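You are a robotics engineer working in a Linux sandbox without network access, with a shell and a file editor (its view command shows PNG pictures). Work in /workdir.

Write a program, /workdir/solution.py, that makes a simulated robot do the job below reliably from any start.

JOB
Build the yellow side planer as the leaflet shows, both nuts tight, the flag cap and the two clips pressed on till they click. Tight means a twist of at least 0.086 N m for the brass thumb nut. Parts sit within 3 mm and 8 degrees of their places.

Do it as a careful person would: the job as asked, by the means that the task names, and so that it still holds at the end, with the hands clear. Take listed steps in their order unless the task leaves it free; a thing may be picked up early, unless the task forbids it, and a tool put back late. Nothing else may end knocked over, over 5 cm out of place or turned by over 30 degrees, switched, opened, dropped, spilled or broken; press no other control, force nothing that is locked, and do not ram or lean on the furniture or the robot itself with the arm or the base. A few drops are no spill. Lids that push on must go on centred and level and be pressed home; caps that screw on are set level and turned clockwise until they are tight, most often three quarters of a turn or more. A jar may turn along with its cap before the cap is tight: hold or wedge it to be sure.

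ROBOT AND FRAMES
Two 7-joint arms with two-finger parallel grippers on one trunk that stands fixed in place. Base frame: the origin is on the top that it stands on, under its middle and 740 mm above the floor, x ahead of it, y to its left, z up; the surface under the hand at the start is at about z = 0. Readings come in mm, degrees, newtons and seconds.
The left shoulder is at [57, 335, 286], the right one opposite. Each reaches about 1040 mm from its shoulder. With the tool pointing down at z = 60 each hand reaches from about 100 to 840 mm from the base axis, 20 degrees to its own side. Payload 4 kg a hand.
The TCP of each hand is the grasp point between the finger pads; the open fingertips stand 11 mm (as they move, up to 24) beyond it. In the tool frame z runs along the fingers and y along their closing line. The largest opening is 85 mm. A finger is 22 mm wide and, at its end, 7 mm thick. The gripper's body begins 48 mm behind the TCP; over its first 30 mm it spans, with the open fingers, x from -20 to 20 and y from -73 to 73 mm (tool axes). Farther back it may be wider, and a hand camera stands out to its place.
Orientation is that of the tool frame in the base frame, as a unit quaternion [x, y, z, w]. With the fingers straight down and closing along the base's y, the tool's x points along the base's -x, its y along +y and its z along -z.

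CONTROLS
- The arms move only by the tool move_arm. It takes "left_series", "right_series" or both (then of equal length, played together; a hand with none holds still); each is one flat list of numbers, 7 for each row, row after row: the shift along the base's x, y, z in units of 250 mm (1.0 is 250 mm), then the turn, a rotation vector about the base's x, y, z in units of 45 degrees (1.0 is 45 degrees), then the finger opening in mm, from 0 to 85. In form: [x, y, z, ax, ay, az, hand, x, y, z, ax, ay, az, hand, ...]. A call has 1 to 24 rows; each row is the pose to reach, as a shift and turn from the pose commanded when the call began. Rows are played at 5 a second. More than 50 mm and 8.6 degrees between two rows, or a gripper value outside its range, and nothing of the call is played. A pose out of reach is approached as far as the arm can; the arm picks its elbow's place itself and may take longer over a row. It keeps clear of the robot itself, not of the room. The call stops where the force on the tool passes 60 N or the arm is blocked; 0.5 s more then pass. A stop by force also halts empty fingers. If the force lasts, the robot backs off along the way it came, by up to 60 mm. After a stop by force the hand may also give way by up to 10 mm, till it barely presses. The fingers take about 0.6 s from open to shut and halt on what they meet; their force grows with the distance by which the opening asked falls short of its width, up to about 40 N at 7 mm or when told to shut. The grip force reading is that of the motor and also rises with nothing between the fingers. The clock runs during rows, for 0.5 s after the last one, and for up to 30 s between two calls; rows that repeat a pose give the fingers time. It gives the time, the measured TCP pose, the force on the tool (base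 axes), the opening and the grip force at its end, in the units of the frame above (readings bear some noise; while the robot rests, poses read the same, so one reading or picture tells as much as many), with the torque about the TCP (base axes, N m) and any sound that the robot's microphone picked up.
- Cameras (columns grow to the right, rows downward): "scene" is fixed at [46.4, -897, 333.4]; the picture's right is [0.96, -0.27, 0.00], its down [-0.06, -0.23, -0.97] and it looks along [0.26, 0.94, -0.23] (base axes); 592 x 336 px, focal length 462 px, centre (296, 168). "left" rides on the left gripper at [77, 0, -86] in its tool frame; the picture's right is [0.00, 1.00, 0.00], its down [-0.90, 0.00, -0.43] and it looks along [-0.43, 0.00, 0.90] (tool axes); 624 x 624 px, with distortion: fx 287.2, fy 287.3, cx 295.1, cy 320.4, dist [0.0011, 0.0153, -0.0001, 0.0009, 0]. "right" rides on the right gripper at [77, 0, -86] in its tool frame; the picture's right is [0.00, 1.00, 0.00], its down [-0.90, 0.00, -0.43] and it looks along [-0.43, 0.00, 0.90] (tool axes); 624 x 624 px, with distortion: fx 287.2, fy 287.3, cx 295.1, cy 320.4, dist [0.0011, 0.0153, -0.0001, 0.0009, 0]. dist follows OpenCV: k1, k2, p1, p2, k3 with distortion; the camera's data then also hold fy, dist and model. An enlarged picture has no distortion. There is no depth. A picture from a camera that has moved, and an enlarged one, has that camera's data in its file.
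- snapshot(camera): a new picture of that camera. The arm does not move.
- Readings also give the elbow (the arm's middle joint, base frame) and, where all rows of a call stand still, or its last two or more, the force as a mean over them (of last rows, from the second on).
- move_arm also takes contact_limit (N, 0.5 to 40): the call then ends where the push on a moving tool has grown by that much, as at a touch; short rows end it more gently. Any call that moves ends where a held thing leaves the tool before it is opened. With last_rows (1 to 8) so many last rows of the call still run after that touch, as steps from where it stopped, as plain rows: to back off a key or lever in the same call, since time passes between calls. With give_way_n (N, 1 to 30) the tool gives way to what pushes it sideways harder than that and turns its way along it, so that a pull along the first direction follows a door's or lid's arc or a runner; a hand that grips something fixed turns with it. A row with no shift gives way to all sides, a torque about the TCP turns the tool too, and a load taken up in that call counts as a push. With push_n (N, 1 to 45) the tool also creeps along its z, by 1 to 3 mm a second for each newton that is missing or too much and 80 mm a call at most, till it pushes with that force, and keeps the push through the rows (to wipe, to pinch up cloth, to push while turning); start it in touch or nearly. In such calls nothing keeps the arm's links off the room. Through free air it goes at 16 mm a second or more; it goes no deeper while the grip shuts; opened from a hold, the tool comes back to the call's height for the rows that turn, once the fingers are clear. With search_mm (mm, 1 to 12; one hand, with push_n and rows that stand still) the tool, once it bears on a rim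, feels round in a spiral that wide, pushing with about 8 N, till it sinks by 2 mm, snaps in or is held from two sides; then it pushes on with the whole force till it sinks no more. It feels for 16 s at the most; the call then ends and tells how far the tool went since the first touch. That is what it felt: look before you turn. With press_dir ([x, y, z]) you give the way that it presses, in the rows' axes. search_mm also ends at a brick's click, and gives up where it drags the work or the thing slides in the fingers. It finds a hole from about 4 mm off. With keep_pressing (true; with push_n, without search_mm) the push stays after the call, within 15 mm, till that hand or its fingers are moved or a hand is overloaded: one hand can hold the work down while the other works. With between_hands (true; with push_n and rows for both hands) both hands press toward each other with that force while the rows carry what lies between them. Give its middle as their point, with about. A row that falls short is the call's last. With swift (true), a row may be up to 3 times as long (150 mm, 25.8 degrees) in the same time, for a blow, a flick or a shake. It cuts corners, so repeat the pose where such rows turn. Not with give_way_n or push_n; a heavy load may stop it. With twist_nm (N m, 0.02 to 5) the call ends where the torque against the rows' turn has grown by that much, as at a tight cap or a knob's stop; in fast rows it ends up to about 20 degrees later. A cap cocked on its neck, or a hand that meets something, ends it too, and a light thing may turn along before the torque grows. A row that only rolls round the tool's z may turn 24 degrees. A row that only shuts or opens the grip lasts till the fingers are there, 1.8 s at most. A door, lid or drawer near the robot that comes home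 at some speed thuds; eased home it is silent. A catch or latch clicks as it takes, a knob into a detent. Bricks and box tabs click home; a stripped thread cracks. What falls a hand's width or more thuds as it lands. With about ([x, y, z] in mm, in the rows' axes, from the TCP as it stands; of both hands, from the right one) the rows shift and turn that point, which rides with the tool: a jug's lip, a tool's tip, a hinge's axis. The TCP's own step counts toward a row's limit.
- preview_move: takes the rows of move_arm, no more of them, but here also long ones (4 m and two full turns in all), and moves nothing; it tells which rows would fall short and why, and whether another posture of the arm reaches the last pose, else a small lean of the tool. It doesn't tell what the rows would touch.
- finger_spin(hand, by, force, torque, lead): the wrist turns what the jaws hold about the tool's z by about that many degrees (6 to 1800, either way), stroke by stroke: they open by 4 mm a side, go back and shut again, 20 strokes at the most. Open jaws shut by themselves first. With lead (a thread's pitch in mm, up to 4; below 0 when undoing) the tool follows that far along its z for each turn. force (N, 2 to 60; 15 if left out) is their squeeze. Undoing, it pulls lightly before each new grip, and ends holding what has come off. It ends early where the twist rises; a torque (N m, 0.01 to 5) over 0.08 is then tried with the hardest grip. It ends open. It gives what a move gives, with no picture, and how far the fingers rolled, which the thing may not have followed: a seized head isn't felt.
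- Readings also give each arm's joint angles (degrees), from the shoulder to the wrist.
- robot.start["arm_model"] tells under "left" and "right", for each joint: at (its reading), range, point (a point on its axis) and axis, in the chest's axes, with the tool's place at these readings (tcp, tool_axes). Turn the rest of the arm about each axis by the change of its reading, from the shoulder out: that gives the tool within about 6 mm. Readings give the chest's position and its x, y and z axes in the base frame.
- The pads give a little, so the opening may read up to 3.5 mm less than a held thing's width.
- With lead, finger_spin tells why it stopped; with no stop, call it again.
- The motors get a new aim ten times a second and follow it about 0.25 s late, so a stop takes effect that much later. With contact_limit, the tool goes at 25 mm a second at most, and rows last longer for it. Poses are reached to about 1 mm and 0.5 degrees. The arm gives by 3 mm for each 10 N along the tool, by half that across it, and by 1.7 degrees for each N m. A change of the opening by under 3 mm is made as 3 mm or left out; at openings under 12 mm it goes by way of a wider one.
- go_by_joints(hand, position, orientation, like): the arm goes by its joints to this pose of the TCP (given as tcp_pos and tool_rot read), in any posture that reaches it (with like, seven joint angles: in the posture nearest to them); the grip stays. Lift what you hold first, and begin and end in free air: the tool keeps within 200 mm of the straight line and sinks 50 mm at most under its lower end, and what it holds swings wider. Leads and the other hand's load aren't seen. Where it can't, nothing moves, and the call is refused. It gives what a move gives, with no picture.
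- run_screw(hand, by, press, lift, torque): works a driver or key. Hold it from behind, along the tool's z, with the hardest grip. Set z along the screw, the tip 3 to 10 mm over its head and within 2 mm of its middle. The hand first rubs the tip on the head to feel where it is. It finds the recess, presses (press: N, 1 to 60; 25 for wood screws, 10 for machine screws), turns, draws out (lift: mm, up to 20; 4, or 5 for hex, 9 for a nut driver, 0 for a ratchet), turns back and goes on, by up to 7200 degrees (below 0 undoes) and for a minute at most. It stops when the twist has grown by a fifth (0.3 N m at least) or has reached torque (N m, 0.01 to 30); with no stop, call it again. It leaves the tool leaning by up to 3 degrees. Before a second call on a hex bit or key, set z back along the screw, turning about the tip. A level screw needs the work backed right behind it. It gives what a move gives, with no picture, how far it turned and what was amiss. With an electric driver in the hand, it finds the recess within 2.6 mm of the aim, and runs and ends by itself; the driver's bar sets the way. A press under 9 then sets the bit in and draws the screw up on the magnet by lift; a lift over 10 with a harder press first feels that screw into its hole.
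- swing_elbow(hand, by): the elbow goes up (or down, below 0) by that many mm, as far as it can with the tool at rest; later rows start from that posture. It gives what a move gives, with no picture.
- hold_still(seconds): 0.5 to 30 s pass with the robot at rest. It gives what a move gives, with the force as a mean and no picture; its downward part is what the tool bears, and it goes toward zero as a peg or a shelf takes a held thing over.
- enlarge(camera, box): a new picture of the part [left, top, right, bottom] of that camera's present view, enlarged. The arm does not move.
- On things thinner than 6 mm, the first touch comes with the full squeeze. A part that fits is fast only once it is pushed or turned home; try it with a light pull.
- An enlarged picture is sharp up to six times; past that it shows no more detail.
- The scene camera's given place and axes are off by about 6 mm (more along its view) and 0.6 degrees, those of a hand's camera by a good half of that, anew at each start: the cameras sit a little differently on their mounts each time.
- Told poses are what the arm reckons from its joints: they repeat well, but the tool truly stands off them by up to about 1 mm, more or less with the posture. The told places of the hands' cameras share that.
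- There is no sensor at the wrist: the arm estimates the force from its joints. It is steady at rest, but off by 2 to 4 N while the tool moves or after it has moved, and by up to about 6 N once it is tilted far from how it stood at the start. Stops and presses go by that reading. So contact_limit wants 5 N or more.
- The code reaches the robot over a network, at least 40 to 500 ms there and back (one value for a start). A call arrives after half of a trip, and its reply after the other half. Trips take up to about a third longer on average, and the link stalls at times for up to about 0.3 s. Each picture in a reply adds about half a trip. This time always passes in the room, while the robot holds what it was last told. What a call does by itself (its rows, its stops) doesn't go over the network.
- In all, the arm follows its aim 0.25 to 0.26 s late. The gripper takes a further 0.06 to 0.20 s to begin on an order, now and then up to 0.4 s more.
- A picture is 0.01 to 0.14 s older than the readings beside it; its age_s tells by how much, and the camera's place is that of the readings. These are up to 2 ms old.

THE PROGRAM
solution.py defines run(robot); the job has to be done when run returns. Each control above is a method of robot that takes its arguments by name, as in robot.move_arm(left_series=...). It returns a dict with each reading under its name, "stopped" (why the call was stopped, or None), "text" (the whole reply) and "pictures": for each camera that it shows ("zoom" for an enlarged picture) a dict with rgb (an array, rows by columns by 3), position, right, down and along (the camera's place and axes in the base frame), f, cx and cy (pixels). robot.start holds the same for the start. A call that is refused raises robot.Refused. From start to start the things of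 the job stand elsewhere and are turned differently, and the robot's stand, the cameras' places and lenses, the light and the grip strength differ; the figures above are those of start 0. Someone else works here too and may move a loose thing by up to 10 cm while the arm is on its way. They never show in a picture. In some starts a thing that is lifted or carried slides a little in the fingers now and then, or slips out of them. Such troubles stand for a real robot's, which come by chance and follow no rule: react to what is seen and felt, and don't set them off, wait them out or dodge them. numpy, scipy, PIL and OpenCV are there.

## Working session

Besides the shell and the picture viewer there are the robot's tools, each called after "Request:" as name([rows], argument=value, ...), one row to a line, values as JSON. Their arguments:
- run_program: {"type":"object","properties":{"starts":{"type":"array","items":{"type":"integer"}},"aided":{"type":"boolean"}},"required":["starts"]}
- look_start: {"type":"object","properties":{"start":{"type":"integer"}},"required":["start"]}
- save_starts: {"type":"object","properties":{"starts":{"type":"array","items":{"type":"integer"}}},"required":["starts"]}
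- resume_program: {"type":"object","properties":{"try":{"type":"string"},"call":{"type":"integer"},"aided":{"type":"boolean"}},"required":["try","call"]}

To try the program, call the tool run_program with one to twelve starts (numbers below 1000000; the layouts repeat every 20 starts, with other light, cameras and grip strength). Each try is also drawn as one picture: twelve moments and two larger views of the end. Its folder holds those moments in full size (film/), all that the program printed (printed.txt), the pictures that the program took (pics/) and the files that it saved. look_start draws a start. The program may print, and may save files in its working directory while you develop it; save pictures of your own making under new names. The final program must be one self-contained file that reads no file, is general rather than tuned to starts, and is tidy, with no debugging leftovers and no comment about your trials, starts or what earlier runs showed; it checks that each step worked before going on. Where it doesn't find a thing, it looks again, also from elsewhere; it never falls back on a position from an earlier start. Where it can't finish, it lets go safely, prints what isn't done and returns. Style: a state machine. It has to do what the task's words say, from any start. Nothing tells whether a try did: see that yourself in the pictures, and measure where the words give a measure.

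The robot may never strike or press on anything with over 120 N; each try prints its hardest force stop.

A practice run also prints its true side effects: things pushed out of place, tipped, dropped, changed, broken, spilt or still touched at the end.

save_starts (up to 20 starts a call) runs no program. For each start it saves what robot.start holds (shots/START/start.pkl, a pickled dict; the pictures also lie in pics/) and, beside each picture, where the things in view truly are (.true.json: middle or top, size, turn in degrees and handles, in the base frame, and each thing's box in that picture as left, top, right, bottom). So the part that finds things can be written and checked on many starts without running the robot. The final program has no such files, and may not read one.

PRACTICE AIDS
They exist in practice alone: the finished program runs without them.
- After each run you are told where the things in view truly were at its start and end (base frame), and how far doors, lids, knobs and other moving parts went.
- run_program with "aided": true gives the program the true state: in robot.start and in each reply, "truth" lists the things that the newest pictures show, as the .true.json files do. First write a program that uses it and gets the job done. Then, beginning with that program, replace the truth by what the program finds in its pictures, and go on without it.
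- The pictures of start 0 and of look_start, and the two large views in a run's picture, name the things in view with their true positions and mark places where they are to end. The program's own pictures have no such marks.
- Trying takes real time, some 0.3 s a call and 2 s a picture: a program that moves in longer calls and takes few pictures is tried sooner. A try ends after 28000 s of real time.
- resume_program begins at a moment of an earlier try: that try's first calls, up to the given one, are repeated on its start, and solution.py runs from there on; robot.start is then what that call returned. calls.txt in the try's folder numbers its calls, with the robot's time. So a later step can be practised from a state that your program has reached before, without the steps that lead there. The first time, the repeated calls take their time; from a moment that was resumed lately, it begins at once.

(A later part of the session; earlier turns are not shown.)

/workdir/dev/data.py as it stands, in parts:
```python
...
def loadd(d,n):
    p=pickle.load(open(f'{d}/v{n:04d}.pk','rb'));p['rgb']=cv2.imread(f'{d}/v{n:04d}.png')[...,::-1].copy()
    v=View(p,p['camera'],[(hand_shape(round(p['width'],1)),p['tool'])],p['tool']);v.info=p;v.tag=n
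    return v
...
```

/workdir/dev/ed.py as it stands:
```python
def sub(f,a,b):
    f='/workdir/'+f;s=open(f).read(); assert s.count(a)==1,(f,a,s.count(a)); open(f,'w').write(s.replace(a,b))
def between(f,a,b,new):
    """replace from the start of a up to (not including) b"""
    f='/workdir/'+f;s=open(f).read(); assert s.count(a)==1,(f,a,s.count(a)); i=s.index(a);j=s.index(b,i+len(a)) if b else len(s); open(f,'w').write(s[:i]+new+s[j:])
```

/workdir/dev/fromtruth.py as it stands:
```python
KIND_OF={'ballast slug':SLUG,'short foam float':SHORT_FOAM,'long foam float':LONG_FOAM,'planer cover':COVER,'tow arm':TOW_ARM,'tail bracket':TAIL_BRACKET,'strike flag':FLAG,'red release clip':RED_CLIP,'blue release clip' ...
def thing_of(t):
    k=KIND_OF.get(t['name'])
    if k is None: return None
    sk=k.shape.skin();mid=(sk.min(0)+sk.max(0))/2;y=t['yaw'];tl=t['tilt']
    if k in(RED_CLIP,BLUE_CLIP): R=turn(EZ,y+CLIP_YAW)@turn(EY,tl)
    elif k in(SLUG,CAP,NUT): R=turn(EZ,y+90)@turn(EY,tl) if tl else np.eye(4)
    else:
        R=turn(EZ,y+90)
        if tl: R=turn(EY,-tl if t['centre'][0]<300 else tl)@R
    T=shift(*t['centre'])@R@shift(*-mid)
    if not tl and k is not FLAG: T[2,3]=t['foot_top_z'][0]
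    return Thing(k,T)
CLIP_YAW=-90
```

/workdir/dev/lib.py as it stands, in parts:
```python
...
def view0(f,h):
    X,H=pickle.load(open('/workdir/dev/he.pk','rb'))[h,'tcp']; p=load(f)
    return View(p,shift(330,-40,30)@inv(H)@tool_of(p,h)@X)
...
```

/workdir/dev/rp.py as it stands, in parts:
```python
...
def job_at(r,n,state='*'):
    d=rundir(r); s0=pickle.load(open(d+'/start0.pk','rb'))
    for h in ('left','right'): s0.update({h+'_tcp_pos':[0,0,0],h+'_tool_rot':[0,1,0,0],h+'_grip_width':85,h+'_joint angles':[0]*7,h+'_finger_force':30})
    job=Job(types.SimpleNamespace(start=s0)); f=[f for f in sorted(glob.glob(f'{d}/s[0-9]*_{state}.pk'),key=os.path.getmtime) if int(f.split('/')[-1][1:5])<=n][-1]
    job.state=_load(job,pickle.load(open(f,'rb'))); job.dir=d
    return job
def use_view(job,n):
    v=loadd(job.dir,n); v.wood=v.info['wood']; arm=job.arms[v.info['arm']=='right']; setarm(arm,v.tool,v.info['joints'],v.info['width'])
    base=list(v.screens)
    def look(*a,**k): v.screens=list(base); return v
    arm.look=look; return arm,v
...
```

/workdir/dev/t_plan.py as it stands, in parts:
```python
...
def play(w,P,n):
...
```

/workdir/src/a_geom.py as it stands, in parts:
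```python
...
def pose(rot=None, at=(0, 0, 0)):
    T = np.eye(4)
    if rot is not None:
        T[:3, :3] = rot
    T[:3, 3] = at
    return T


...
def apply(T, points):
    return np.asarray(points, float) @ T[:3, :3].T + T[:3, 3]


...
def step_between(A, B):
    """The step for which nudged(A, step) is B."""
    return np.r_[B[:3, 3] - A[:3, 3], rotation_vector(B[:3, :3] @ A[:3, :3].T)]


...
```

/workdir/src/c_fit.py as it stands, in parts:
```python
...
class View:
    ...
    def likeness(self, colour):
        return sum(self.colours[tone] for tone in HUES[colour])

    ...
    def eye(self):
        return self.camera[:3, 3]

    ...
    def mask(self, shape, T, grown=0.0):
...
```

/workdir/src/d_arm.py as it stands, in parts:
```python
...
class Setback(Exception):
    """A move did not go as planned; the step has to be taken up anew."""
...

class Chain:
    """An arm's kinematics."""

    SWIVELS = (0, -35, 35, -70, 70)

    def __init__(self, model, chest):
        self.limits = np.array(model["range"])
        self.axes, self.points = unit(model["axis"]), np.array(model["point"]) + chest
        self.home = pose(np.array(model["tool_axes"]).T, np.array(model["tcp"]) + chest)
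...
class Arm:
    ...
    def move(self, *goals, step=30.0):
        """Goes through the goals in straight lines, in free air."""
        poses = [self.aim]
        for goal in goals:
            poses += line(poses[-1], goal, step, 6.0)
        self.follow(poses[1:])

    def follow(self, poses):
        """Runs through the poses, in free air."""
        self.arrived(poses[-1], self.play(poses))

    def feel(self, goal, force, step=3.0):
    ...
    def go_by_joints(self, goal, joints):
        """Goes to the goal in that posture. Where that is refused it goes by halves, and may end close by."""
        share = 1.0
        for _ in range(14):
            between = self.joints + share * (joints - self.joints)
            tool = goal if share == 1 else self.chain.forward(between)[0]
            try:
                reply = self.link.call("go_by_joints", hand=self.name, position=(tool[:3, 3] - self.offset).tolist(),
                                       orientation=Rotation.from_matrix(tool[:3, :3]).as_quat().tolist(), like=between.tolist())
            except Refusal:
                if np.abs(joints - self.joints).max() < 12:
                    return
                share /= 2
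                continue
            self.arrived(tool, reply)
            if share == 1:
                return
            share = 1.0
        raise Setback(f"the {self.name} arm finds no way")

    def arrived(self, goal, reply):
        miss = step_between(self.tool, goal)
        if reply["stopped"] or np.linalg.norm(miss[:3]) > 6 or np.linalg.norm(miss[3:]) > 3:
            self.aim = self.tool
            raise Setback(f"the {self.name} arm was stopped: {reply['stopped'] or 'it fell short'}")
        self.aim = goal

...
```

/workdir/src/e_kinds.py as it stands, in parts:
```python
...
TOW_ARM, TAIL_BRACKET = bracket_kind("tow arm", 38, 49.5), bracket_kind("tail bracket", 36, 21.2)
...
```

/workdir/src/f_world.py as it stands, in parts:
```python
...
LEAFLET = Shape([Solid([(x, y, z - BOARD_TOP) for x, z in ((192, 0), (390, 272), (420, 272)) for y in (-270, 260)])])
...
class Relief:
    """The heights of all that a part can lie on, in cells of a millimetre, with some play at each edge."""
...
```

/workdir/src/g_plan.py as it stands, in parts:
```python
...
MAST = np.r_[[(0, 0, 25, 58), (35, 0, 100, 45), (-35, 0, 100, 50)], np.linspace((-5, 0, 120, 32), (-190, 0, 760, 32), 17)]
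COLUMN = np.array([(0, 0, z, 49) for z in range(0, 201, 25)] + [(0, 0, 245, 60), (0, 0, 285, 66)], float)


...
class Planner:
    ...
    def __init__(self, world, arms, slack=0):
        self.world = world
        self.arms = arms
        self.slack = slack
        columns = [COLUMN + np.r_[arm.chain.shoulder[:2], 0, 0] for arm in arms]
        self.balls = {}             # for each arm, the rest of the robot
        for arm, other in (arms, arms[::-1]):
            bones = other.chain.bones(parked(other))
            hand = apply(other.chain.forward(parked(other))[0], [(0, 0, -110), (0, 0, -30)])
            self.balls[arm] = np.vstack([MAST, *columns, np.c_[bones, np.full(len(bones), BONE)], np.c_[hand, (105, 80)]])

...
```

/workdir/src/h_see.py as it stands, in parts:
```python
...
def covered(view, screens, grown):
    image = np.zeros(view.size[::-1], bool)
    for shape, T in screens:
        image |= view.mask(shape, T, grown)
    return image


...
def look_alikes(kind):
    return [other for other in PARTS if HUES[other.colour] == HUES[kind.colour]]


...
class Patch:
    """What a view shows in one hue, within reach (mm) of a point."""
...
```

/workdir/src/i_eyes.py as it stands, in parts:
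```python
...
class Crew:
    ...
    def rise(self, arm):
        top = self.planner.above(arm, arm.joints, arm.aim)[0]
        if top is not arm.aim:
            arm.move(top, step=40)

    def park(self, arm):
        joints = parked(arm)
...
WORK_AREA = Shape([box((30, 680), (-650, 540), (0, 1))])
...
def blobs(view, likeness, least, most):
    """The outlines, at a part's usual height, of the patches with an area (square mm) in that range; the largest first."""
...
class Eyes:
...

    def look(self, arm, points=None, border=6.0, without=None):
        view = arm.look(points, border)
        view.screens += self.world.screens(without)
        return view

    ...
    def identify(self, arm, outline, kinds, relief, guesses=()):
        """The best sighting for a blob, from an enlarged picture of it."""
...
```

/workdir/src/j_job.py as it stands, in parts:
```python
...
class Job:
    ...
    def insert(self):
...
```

```bash
cd /workdir && cat > /tmp/e1.py <<'EOF'
import sys; sys.path.insert(0,'/workdir/dev')
from ed import *
sub('src/g_plan.py','''COLUMN = np.array([(0, 0, z, 49) for z in range(0, 201, 25)] + [(0, 0, 245, 60), (0, 0, 285, 66)], float)
''','''OWN_COLUMN = np.array([(0, 0, z, 49) for z in range(0, 201, 25)] + [(0, 0, 245, 60), (0, 0, 285, 66)], float)
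OTHER_COLUMN = np.array([(0, 0, z, 56) for z in range(0, 201, 25)] + [(0, 0, 245, 72), (0, 0, 285, 82)], float)
''')
sub('src/g_plan.py','''        columns = [COLUMN + np.r_[arm.chain.shoulder[:2], 0, 0] for arm in arms]
        self.balls = {}             # for each arm, the rest of the robot
        for arm, other in (arms, arms[::-1]):
''','''        self.balls = {}             # for each arm, the rest of the robot
        for arm, other in (arms, arms[::-1]):
            columns = [column + np.r_[a.chain.shoulder[:2], 0, 0] for a, column in ((arm, OWN_COLUMN), (other, OTHER_COLUMN))]
''')
sub('src/d_arm.py','''        self.arrived(poses[-1], self.play(poses))
''','''        self.check(poses[-1], self.play(poses))
''')
sub('src/d_arm.py','''            self.arrived(tool, reply)
''','''            self.aim = tool
            self.check(tool, reply)
''')
between('src/d_arm.py','    def arrived(','    def look(','''    def check(self, goal, reply):
        miss = step_between(self.tool, goal)
        if reply["stopped"]:
            self.aim = self.tool
            raise Setback(f"the {self.name} arm was stopped: {reply['stopped']}")
        if np.linalg.norm(miss[:3]) > 6 or np.linalg.norm(miss[3:]) > 3:
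            self.aim = self.tool
            raise Shortfall(f"the {self.name} arm fell short")

''')
sub('src/d_arm.py','''class Chain:''','''class Shortfall(Setback):
    """An arm did not reach as far as it was told to."""


class Chain:''')
sub('src/i_eyes.py','''        if top is not arm.aim:
            arm.move(top, step=40)
''','''        if top is not arm.aim:
            with contextlib.suppress(Shortfall):
                arm.move(top, step=40)
''')
EOF
python3 /tmp/e1.py && python3 dev/build.py && cat dev/lib.py | head -20 && (time python3 dev/t_plan.py 2 9 14 17 > /tmp/p1.txt 2>&1 &  time python3 dev/t_plan.py 3 6 11 12 13 > /tmp/p2.txt 2>&1; wait; cat /tmp/p1.txt /tmp/p2.txt)
```

```text
2232 lines
import pickle,sys,glob,os
from scipy.spatial import cKDTree
PIXEL_ORIGIN=0.0; EDGE_FLOOR=0.012; EDGE_DOUBT=4.0
for _f in sorted(glob.glob('/workdir/src/*.py')):
    exec(compile(open(_f).read(),_f,'exec'))
np.set_printoptions(precision=2,suppress=True,linewidth=200)
def told(p): 
    R=np.c_[p['right'],p['down'],p['along']]; U,_,V=np.linalg.svd(R); return pose(U@V,p['position'])
def load(f): return pickle.load(open(f if f.endswith('.pkl') else f+'.pkl','rb'))
def draw(view,items,s=1.5,gamma=.7):
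    im=(255*(view.picture['rgb'][...,::-1]/255.)**gamma).astype(np.uint8); im=cv2.resize(im,None,fx=s,fy=s,interpolation=cv2.INTER_CUBIC)
    for sh,T in items:
        P,n,o=edge_points(sh,T,view); u=view.project(apply(T,P))[0]
        for a,oo in zip(u,o): cv2.circle(im,tuple(np.round(((a+.5)*s-.5)*8).astype(int)),7,(0,0,255) if oo else (255,0,0),-1,cv2.LINE_AA,3)
    return im
def tile(ims,cols,out=None):
    h=max(i.shape[0] for i in ims);w=max(i.shape[1] for i in ims)
    ims=[cv2.copyMakeBorder(i,0,h-i.shape[0],0,w-i.shape[1],0) for i in ims]
    while len(ims)%cols: ims.append(ims[0]*0)
    im=np.vstack([np.hstack(ims[k:k+cols]) for k in range(0,len(ims),cols)])
2 slug:l c0.2 l0/0 w15/27 g0.0 14s
   slug:r c0.9 l10/10 w15/27 g0.0 13s
   slug:r c0.6 l10/10 w15/27 g0.0 10s
   slug:r c1.4 l20/20 w15/27 e1 g0.0 8s
   thumb :VIA[[ 112. -255.] l c3.4 l20/20 w18/30 g0.2] l c0.3 l0/0 w18/30 g0.2 12s
   red cl:l c5.1 l31/60 w15/27 g1.2 0s
   blue c:VIA[[ 176. -424.] r c1.4 l19/20 w15/27 g0.2] r c3.8 l37/53 w15/27 g0.2 2s
9 thumb :VIA[[398.  19.] l c1.0 l0/0 w18/30 g0.6] l c0.3 l0/0 w18/30 g0.2 3s
   red cl:l c4.1 l38/53 w15/39 g0.2 0s
   blue c:VIA[[ 221. -319.] r c1.3 l18/20 w15/27 g0.2] r c4.4 l37/53 w15/27 g0.2 2s
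14 slug:r c0.8 l10/10 w15/27 g0.0 6s
   red cl:l c4.6 l32/60 w15/27 g0.2 0s
   blue c:r c4.1 l38/53 w15/39 g0.2 0s
17 slug:r c0.5 l0/0 w15/27 g0.0 7s
   slug:VIA[[152. 287.] r c3.9 l20/20 w15/23 g1.0] r c0.1 l0/0 w15/27 g0.0 13s
   red cl:VIA[[ 128. -269.] r c7.9 l37/37 w42/47 g3.0] l c3.4 l37/53 w15/27 g0.2 21s
   blue c:VIA[[ 223. -353.] l c1.4 l1/0 w15/27 g0.0] l c3.7 l30/60 w15/27 g0.2 2s
3 red cl:VIA[[149. -71.] l c1.3 l16/20 w15/33 g0.2] r c3.9 l37/53 w15/27 g0.2 1s
   blue c:VIA[[ 221. -340.] l c1.4 l9/10 w15/27 g0.2] l c4.9 l30/60 w16/28 g1.8 1s
6 flag c:VIA[[ 151. -316.] r c3.8 l37/37 w14/26 g0.9] l c0.3 l0/0 w14/26 g0.2 15s
   red cl:VIA[[ 193. -249.] l c2.8 l8/10 w15/27 g2.0] r c4.2 l37/53 w15/27 g0.2 3s
   blue c:r c4.1 l38/53 w15/39 g0.2 0s
11 slug:l c0.1 l0/0 w15/27 g0.0 11s
   slug:l c0.6 l10/10 w15/27 g0.0 11s
   slug:r c1.4 l10/10 w15/27 g0.6 10s
   slug:r c1.8 l20/20 w15/27 e1 g0.0 8s
   red cl:r c3.6 l31/60 w15/27 g0.2 0s
   blue c:VIA[[ 186. -329.] l c4.5 l9/10 w15/20 g1.0] r c4.4 l37/53 w15/27 g0.2 7s
12 slug:l c0.2 l0/0 w15/27 g0.0 8s
   slug:r c0.3 l0/0 w15/27 g0.0 7s
   slug:r c0.7 l10/10 w15/27 g0.0 6s
   slug:l c3.3 l37/37 w15/27 g0.6 5s
   red cl:VIA[[ 216. -253.] l c0.9 l1/0 w15/27 g0.0] l c3.5 l37/53 w15/27 g0.2 1s
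   blue c:VIA[[ 142. -378.] r c8.0 l37/37 w42/66 skew g4.2] l c3.6 l37/53 w15/27 g0.2 6s
13 red cl:VIA[[ 171. -245.] l c0.9 l9/10 w15/27 g0.2] l c3.6 l30/60 w15/27 g0.2 1s
   blue c:VIA[[ 185. -378.] r c4.5 l30/30 w42/54 g3.0] l c3.2 l30/60 w15/27 g0.2 5s
real	2m33.449s
user	2m32.535s
sys	0m0.080s

real	2m48.994s
user	5m20.621s
sys	0m0.196s
```

```bash
cd /workdir && grep -v "^  #" runs/025_start69/log.txt | sed -n 1,50p | cut -c1-170
```

```text
[FIND_HULL #0 t0]
   id#4 hull[331.9   9.3  38.6] up[-0.  0.  1.] s0.98 f1.00 v1.00 w2.07 0.5s
[CALIBRATE #4 t24]
   cal left [ 1.1  3.7 -3.6  0.3  0.1  0.4] [330.2   9.8  19.4] yaw -0.01 s0.98 0.99
   cal right [ 1.8  0.5 -7.1  0.3 -0.2  0. ] [330.3  10.   19.8] yaw 0.04 s0.99 0.98
[SURVEY #12 t50]
   id#17 cover[454.8 254.3  33.5] up[ 0. -0.  1.] s0.97 f0.97 v1.00 w2.19 0.6s
   id#18 long foam [335.  258.4  27. ] up[ 0. -0.  1.] s0.98 f0.95 v1.00 w2.32 0.4s
   id#19 short foam[335.1 349.3  27. ] up[-0. -0.  1.] s0.98 f0.97 v1.00 w2.30 0.6s
   id#20 red clip[173.2  -0.5   7.6] up[-1.  0. -0.] s0.91 f0.94 v1.00 w2.21 0.4s
   id#21 thumb nut[398.3  18.6  24.3] up[-0.  0.  1.] s0.80 f0.85 v1.00 w1.97 1.0s
   id#22 thumb nut[ 392.9 -187.    32.3] up[ 0. -0. -1.] s0.51 f0.76 v1.00 w1.55 0.7s
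   id#23 thumb nut[ 166.  -141.4    6.3] up[-0.  0.  1.] s0.72 f0.76 v1.00 w1.81 0.4s
   id#24 tail brack[ 489.6 -211.6   32.9] up[ 0. -0.  1.] s0.69 f0.79 v1.00 w1.77 2.8s
   id#25 slug[151.5 305.2   9. ] up[-0.  0.  1.] s0.71 f0.66 v1.00 w1.85 1.3s
   id#26 slug[214.3 348.7  27. ] up[ 0. -0.  1.] s0.71 f0.68 v1.00 w1.81 1.9s
   id#27 slug[188.2 232.8   9. ] up[ 0. -0.  1.] s0.69 f0.79 v1.00 w1.93 1.9s
   id#28 slug[319.1 185.7  27. ] up[-0. -0.  1.] s0.78 f0.66 v1.00 w1.87 1.4s
   id#29 flag cap[183.1  85.5   5.8] up[ 0.1 -0.1 -1. ] s0.83 f0.81 v1.00 w1.80 2.1s
   id#30 slug[173.3   1.1  22.5] up[-1.  0. -0.] s0.39 f0.51 v1.00 w0.72 UNSURE 3.2s
   id#34 flag[ 376.6 -243.7   29.7] up[-0.  0.  1.] s0.86 f0.93 v1.00 w2.15 0.5s
   id#35 blue clip[ 221.2 -319.8   25.3] up[-1.   0.  -0.1] s0.77 f0.88 v1.00 w1.99 0.7s
   id#36 tail brack[ 445.  -328.5   32.8] up[ 0. -0.  1.] s0.90 f0.86 v1.00 w2.12 2.6s
   id#37 tow arm[ 452.5 -657.    29.3] up[ 0. -0.  1.] s0.31 f0.96 v1.00 w1.27 UNSURE 2.4s
   id#41 slug[178.4   3.9  22.4] up[-1. -0.  0.] s0.32 f0.09 v1.00 w0.58 UNSURE 3.2s
   id#45 tow arm[ 477.5 -717.4   29.4] up[-0.  0.  1.] s0.37 f0.98 v1.00 w1.41 UNSURE 5.5s
   id#46 tail brack[ 445.1 -328.2   32.8] up[-0. -0.  1.] s0.90 f0.91 v1.00 w2.12 2.2s
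   id#47 flag cap[ 507.6 -169.1   25.1] up[-1.   0.3 -0. ] s0.50 f0.88 v1.00 w1.32 UNSURE 4.1s
   id#51 tail brack[ 445.2 -329.5   32.8] up[ 0. -0.  1.] s0.72 f0.82 v1.00 w1.87 2.9s
   id#55 tail brack[ 444.5 -328.1   32.9] up[0. 0. 1.] s0.91 f0.87 v1.00 w2.13 2.9s
   id#59 tail brack[ 443.5 -327.1   32.9] up[ 0. -0.  1.] s0.91 f0.77 v1.00 w1.99 2.8s
   id#63 tail brack[ 445.4 -327.8   32.8] up[0. 0. 1.] s0.81 f0.89 v1.00 w2.03 2.1s
   id#64 flag cap[182.1 -12.   18.3] up[-0.8  0.   0.6] s0.38 f0.59 v1.00 w0.70 UNSURE 3.9s
   id#68 slug[737.7 391.9   7.4] up[-1.  0.  0.] s0.31 f0.70 v0.55 w0.84 UNSURE 2.8s
   id#69 tail brack[-74.5 271.8   9. ] up[-1.  0.  0.] s0.85 f0.97 v0.26 w1.39 UNSURE 2.1s
   id#73 tow arm[ 740.3 -482.8   29.4] up[-0. -0.  1.] s0.25 f0.80 v1.00 w1.05 UNSURE 2.1s
   id#74 tow arm[ 395.8 -660.5   29.3] up[ 0. -0.  1.] s0.14 f0.92 v1.00 w1.05 UNSURE 3.5s
   id#75 tail brack[ 444.7 -327.9   32.7] up[ 0. -0.  1.] s0.88 f0.90 v1.00 w2.09 2.7s
   id#76 tow arm[ -90.1 -458.1    8.6] up[-1.   0.  -0.1] s0.58 f0.98 v0.50 w1.39 UNSURE 2.0s
   id#77 slug[ 620.2 -650.2    7.4] up[-1. -0. -0.] s0.20 f0.47 v1.00 w0.64 UNSURE 2.8s
   id#78 tow arm[  37.6 -656.8    7.4] up[ 1.   0.  -0.1] s0.08 f0.96 v1.00 w0.96 UNSURE 1.5s
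   surveyed; missing {'tow arm': 1} clutter 1
[CHOOSE #78 t304]
== slug[319.1 185.7  27. ] up[-0. -0.  1.] l c0.1 lean 0/0 w15/27 g0.0   14s
[APPROACH #78 t304]
   confirm#82 slug[318.7 186.1  27. ] up[-0. -0.  1.] s0.69 f0.67 v1.00 w1.62 d[-0.5  0.4  0.  -0.   0.  -1. ]
[GRASP #82 t354]
   feel#84 free d[ 0.1  0.2 -0.1 -0.1 -0.1  0.1] F[ 1.3 -2.1  1.6]
[CARRY #86 t363]
   inhand#87 d[ 0.1  0.   0.1 -0.3  0.4  0. ] s0.91 n120 w14.8 0.1s
```

```bash
cd /workdir && python3 dev/m.py 400 3 025_start69:24,24r,22,36,46,47 && cat dev/m.py
```

```text
import sys,glob,cv2,numpy as np
# dev/m.py size cols run:n,n,n run:n ...   (overlay if there is one, else the plain view); r suffix = raw
size,cols=int(sys.argv[1]),int(sys.argv[2]);ims=[]
for a in sys.argv[3:]:
    r,ns=a.split(':');d=glob.glob(f'/workdir/runs/{r}')[0]
    for n in ns.split(','):
        raw=n.endswith('r');n=int(n.rstrip('r'));o=[] if raw else sorted(glob.glob(f'{d}/o{n:04d}_*'))
        im=cv2.imread(o[0] if o else f'{d}/v{n:04d}.png')
        if not o: im=(255*(im/255.)**.6).astype('u1')
        im=cv2.resize(im,(size,size),interpolation=cv2.INTER_AREA);cv2.putText(im,f'{d.split("start")[-1]}:{n}',(4,size-6),0,.5,(255,255,255),1);ims.append(im)
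while len(ims)%cols: ims.append(ims[0]*0)
cv2.imwrite('/workdir/v/m.jpg',np.vstack([np.hstack(ims[k:k+cols]) for k in range(0,len(ims),cols)]),[1,88])
```

View /workdir/v/m.jpg

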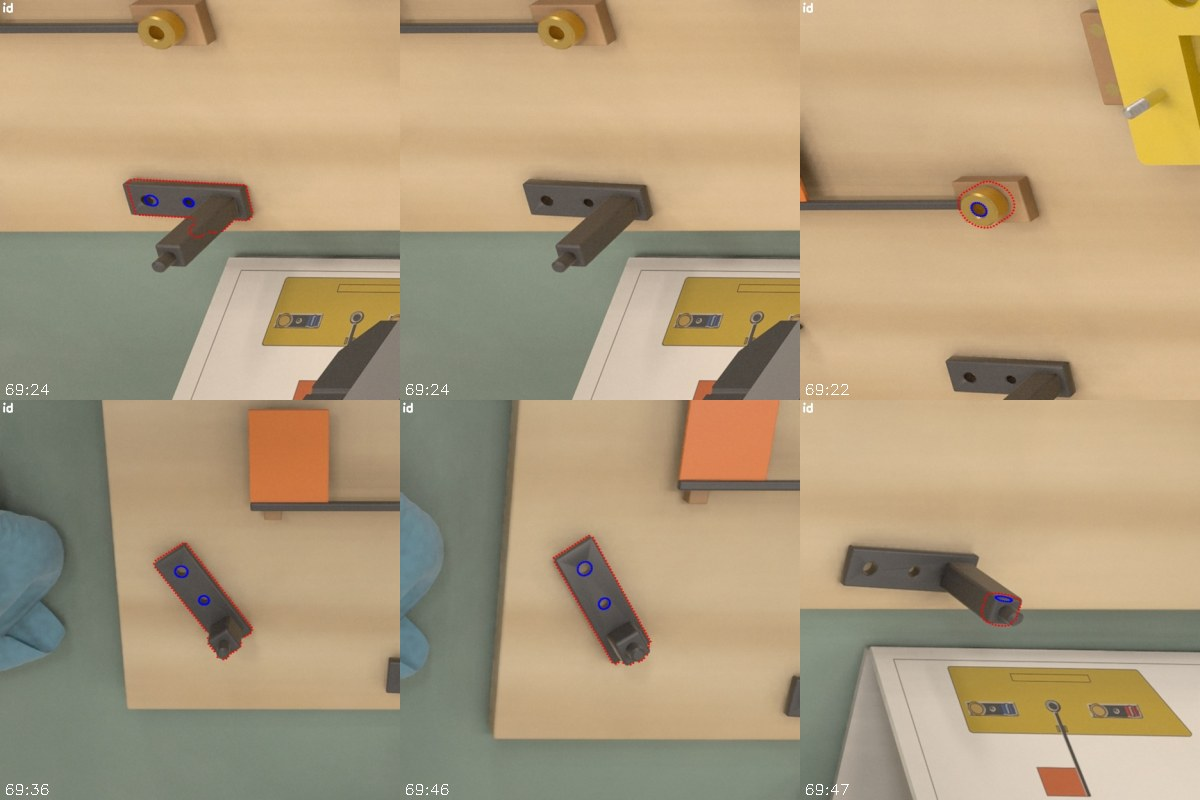

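```bash
cd /workdir && cat dev/data.py | head -40; cat > /tmp/t1.py <<'EOF'
import sys; sys.path.insert(0,'/workdir/dev')
from rp import *
job=job_at('025_start69',12,'SURVEY')
arm,v=use_view(job,16)
W=job.world
v.screens += [(job.eyes.trunk, np.eye(4)), (LEAFLET, W.board)]
free = v.mask(WORK_AREA, np.eye(4)) & ~covered(v, v.screens, 6)
v.wood=loadd(job.dir,24).info['wood']
for o in blobs(v, v.likeness('black')*free, 20, 20000):
    if np.linalg.norm(o.mean(0)[:2]-(490,-211))<60: out=o; print(o.min(0),o.max(0))
arm,v=use_view(job,24)
_j=Patch.judge
def J(self,kind,T,scale,odd=0):
    s=_j(self,kind,T,scale,odd); print(kind.name,apply(T,kind.shape.middle),s.thing.middle,s.thing.pose[2,:3],'s%.2f f%.2f w%.2f'%(s.support,s.fill,s.worth),scale); return s
Patch.judge=J
s=job.eyes.identify(arm,out,look_alikes(TOW_ARM),Relief(W))
print(s.thing.kind.name)
cv2.imwrite('v/a.jpg',np.hstack([v.picture['rgb'][...,::-1],cv2.cvtColor(np.uint8(255*v.likeness('black')),cv2.COLOR_GRAY2BGR)]))
EOF
python3 /tmp/t1.py
```

```text
from lib import *
exec(open('/workdir/dev/fromtruth.py').read())
SETS=sorted(glob.glob('/workdir/runs/01[23]_*'))
def loadd(d,n):
    p=pickle.load(open(f'{d}/v{n:04d}.pk','rb'));p['rgb']=cv2.imread(f'{d}/v{n:04d}.png')[...,::-1].copy()
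    v=View(p,p['camera'],[(hand_shape(round(p['width'],1)),p['tool'])],p['tool']);v.info=p;v.tag=n
    return v
def survey(d): return pickle.load(open(d+'/survey.pk','rb'))
[ 480.61 -238.44   22.  ] [ 497.99 -185.93   22.  ]
tow arm [ 488.33 -209.78   47.35] [ 489.58 -212.54   47.29] [ 0.   -0.01  1.  ] s0.95 f0.78 w2.04 1998.0
tow arm [ 504.34 -201.99   25.3 ] [ 506.62 -201.56   25.3 ] [-1.   -0.   -0.07] s0.30 f0.59 w1.09 1998.0
tow arm [ 498.28 -232.12   22.51] [ 498.3  -230.99   22.14] [-0.98  0.02 -0.2 ] s0.26 f0.55 w0.99 1998.0
tow arm [ 468.14 -211.65   25.42] [ 467.69 -210.05   25.41] [-1.    0.   -0.06] s0.23 f0.51 w0.91 1998.0
tow arm [ 509.26 -210.28   24.34] [ 510.31 -209.59   24.43] [ 0.99  0.02 -0.11] s0.38 f0.62 w1.16 1998.0
tow arm [ 506.07 -216.47   25.2 ] [ 505.64 -215.34   25.21] [ 1.    0.   -0.07] s0.26 f0.54 w0.92 1998.0
tow arm [ 486.26 -213.26   44.74] [ 484.99 -214.61   44.79] [ 0.   -1.   -0.07] s0.43 f0.74 w1.35 1998.0
tail bracket [ 490.55 -213.53   32.9 ] [ 489.56 -211.56   32.89] [ 0. -0.  1.] s0.68 f0.79 w1.56 1998.0
tail bracket [ 490.25 -213.08   32.9 ] [ 489.52 -211.23   32.88] [-0. -0.  1.] s0.57 f0.68 w1.37 1998.0
tail bracket [ 498.36 -219.21   32.9 ] [ 500.11 -220.04   32.89] [ 0. -0.  1.] s0.28 f0.63 w1.01 1998.0
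tail bracket [ 497.01 -212.98   27.  ] [ 497.09 -209.47   27.  ] [-1. -0.  0.] s0.25 f0.70 w0.98 1998.0
tail bracket [ 503.35 -204.88   27.  ] [ 501.12 -206.48   27.  ] [-1.  0.  0.] s0.28 f0.66 w0.97 1998.0
tail bracket [ 476.51 -206.08   27.  ] [ 477.11 -204.44   27.  ] [1. 0. 0.] s0.30 f0.69 w1.02 1998.0
tail bracket [ 497.91 -206.54   24.8 ] [ 496.48 -208.47   24.77] [ 0.98 -0.   -0.2 ] s0.45 f0.69 w1.16 1998.0
tail bracket [ 501.52 -226.76   27.  ] [ 501.45 -227.61   27.  ] [1. 0. 0.] s0.26 f0.74 w0.96 1998.0
tail bracket [ 486.7  -203.24   42.99] [ 485.95 -201.01   43.14] [-0.   -0.99 -0.16] s0.35 f0.72 w1.08 1998.0
tail bracket [ 488.51 -184.17   43.03] [ 489.25 -182.48   43.37] [-0.   -0.99 -0.16] s0.37 f0.65 w1.02 1998.0
tow arm
```

```bash
cd /workdir && cat src/a_geom.py | sed -n 1,203p | grep -n "^def \|^class \|    def " && grep -n "fit_shape" src/*.py dev/*.py | grep -v "^dev/\(m_\|exp\|t_\)" | cut -c1-140 && grep -v "^  #" runs/025_start73/log.txt | sed -n '/#17[0-9] /,$p' | grep -n "slug" | cut -c1-160 | head -40
```

```text
20:def unit(v):
25:def pose(rot=None, at=(0, 0, 0)):
33:def shift(x=0.0, y=0.0, z=0.0):
37:def raised(T, by):
41:def rotation(vector):
45:def rotation_vector(rot):
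53:def turn(axis, degrees):
57:def inv(T):
61:def apply(T, points):
65:def nudged(T, step):
70:def step_between(A, B):
75:def angle_between(a, b):
79:def swing(a, b):
87:def yaw_of(T):
91:def levelled(T):
97:class Solid:
100:    def __init__(self, corners, rounding=0.0, outlined=True):
107:    def gap(self, points):
110:    def hides(self, eye, points, grown=0.0):
120:    def skin(self, spacing):
132:def box(xs, ys, zs, rounding=0.0, outlined=True):
137:def ring(x, y, z, radius, count=36):
142:def lathe(profile, x=0.0, y=0.0, count=36, outlined=True):
147:def mark(corners, facing=EZ, spacing=2.0, closed=True, trim=0.0):
159:def round_mark(x, y, z, radius, facing=EZ, count=24):
164:class Shape:
167:    def __init__(self, solids, marks=()):
172:    def skin(self, spacing=2.5):
178:    def middle(self):
182:    def size(self):
185:    def gap(self, points):
188:    def hides(self, T, eye, points, grown=0.0):
196:    def squashed(self, across, width):
202:    def lowest(self, T):
src/c_fit.py:225:def fit_shape(shape, expected, view, sigma, reach=2.0, likeness=None):
src/h_see.py:89:        fit = fit_shape(kind.shape, T, self.view, sigma, play, self.view.likeness(kind.colour) if kind.painted is kind.shape
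src/i_eyes.py:125:            fingers = fit_shape(hand, np.eye(4), View(seen.picture, mount), (8, 8, 8, 0.01, 0.01, 0.5), reach)
src/i_eyes.py:128:            fit = fit_shape(HULL.shape, hull, view, (8, 8, 8, 1, 1, 1), reach)
src/i_eyes.py:217:        fit = fit_shape(shape, start, view, (0.6, 0.4, 0.6, 0.7, 1.5, 0.7), 1.5)
src/i_eyes.py:222:            fits = [fit] + [fit_shape(shape, T, view, (1.5, 0.5, 5, 1.5, 10, 1.5), 3.5) for T in starts]
src/i_eyes.py:235:            fits.append(fit_shape(IN_JIG[thing.kind], nudged(thing.pose, np.r_[x, y, 0, 0, 0, yaw]), view, (2.5, 2.5, 1.5,
src/i_eyes.py:248:        fit = fit_shape(kind.shape, seat, view, (0.7, 0.7, 3, 2, 2, 2), 2.5)
src/i_eyes.py:253:            rival = max((fit_shape(kind.shape, T, view, (3, 3, 2, tilt / 2, tilt / 2, 2), 3.0) for T in starts), key=lambd
dev/dbg2.py:30:_fit = fit_shape; _fits = []
dev/dbg2.py:31:def fit_shape(shape, expected, view, *a, **k):
1:   seat#171 slug d[ 0.4  0.7 -0.1 -1.3  0.1  0. ] s0.92/0.92 n91
3:== slug[199.7 135.2  19.2] up[-0.6  0.1  0.8] r c2.1 lean 9/30 w15/27 g0.0   4s
5:   confirm#176 slug[203.  136.1  18.5] up[-0.6  0.1  0.8] s0.59 f0.74 v1.00 w1.35 d[ 3.4  1.  -0.8 -0.2 -0.7 -0.2]
7:== slug[203.  136.1  18.5] up[-0.6  0.1  0.8] r c2.7 lean 28/10 w15/27 g0.6   4s
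9:   confirm#180 slug[199.  135.9  18.2] up[-0.6  0.1  0.8] s0.68 f0.75 v1.00 w1.59 d[-3.8 -0.1 -0.4  0.5 -1.4 -0.5]
12:GRASP: the fingers did not shut on the slug
19:   id#194 slug[199.6 135.4  18.9] up[-0.6 -0.4  0.7] s0.74 f0.73 v1.00 w1.39 1.8s
29:   id#211 slug[201.4 140.2  21.4] up[0.6 0.1 0.8] s0.59 f0.69 v1.00 w1.29 2.4s
32:   id#220 slug[204.2 129.8  22.5] up[-0.8 -0.  -0.7] s0.64 f0.66 v1.00 w1.33 2.2s
34:   id#228 slug[196.4 134.5   9. ] up[0. 0. 1.] s0.50 f0.72 v1.00 w1.39 2.2s
35:   id#232 slug[198.1 139.5   7.4] up[-1. -0. -0.] s0.58 f0.69 v1.00 w1.38 2.8s
36:   id#233 slug[ 176.7 -242.8   22.6] up[-1.  -0.1 -0.1] s0.32 f0.28 v1.00 w0.51 UNSURE 3.8s
38:   id#238 slug[202.5 140.7  22.1] up[-0.7  0.  -0.7] s0.61 f0.67 v1.00 w1.19 UNSURE 2.4s
39:   id#242 slug[ 734.2 -461.4    7.4] up[-1. -0.  0.] s0.19 f0.55 v1.00 w0.68 UNSURE 2.3s
40:   id#243 slug[ -69.7 -474.7    9. ] up[-0.  0.  1.] s0.13 f0.36 v0.62 w0.57 UNSURE 2.4s
43:== slug[198.1 139.5   7.4] up[-1. -0. -0.] r c5.0 lean 0/0 w18/30 g4.0 VIA [ 460.7 -228.2   25.4] up[-1.  0.  0.] skew 7s
45:   confirm#246 slug[198.1 134.7   9. ] up[-0.  0.  1.] s0.46 f0.73 v1.00 w1.11 UNSURE d[  5.5   2.4  -7.4  34.6 -87.  -48.1]
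46:APPROACH: the slug is not where it was seen
53:   id#255 slug[200.  135.4  22.7] up[0.6 0.3 0.7] s0.72 f0.68 v1.00 w1.48 2.1s
62:   id#271 slug[202.2 140.3  22.2] up[0.7 0.1 0.7] s0.66 f0.67 v1.00 w1.40 2.4s
64:   id#279 slug[204.4 130.1  22.5] up[-0.8 -0.  -0.7] s0.61 f0.65 v1.00 w1.38 2.3s
65:   id#286 slug[196.3 134.2   9. ] up[0. 0. 1.] s0.51 f0.73 v1.00 w1.39 2.3s
66:   id#290 slug[198.  139.3   7.4] up[-1.  0.  0.] s0.56 f0.68 v1.00 w1.33 2.7s
68:   id#295 slug[735.2 423.4   7.4] up[-1.  0.  0.] s0.20 f0.43 v1.00 w0.66 UNSURE 2.6s
69:   id#296 slug[203.  140.6  22.8] up[-0.7  0.   0.7] s0.61 f0.65 v1.00 w1.32 2.2s
70:   id#300 slug[ 734.1 -469.1    7.4] up[-1. -0.  0.] s0.17 f0.63 v1.00 w0.69 UNSURE 2.0s
74:== slug[200.  135.4  22.7] up[0.6 0.3 0.7] r c1.4 lean 24/20 w15/27 g0.0   4s
76:   confirm#304 slug[199.2 135.7  18.5] up[0.7 0.  0.7] s0.65 f0.72 v1.00 w1.27 d[ -13.2   -0.2   -4.3   -0.3   21.2 -159.2]
78:== slug[199.2 135.7  18.5] up[0.7 0.  0.7] l c2.7 lean 23/20 w15/27 g0.6   5s
80:   confirm#309 slug[201.3 136.1   9. ] up[-0. -0.  1.] s0.44 f0.52 v1.00 w1.10 UNSURE d[  8.3   0.8 -11.9  61.1  -3.8 152.9]
81:APPROACH: the slug is not where it was seen
83:Not done: slug, long foam float, short foam float, cover, tow arm, tail bracket, thumb nut, thumb nut, flag, flag cap, red clip, blue clip
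```

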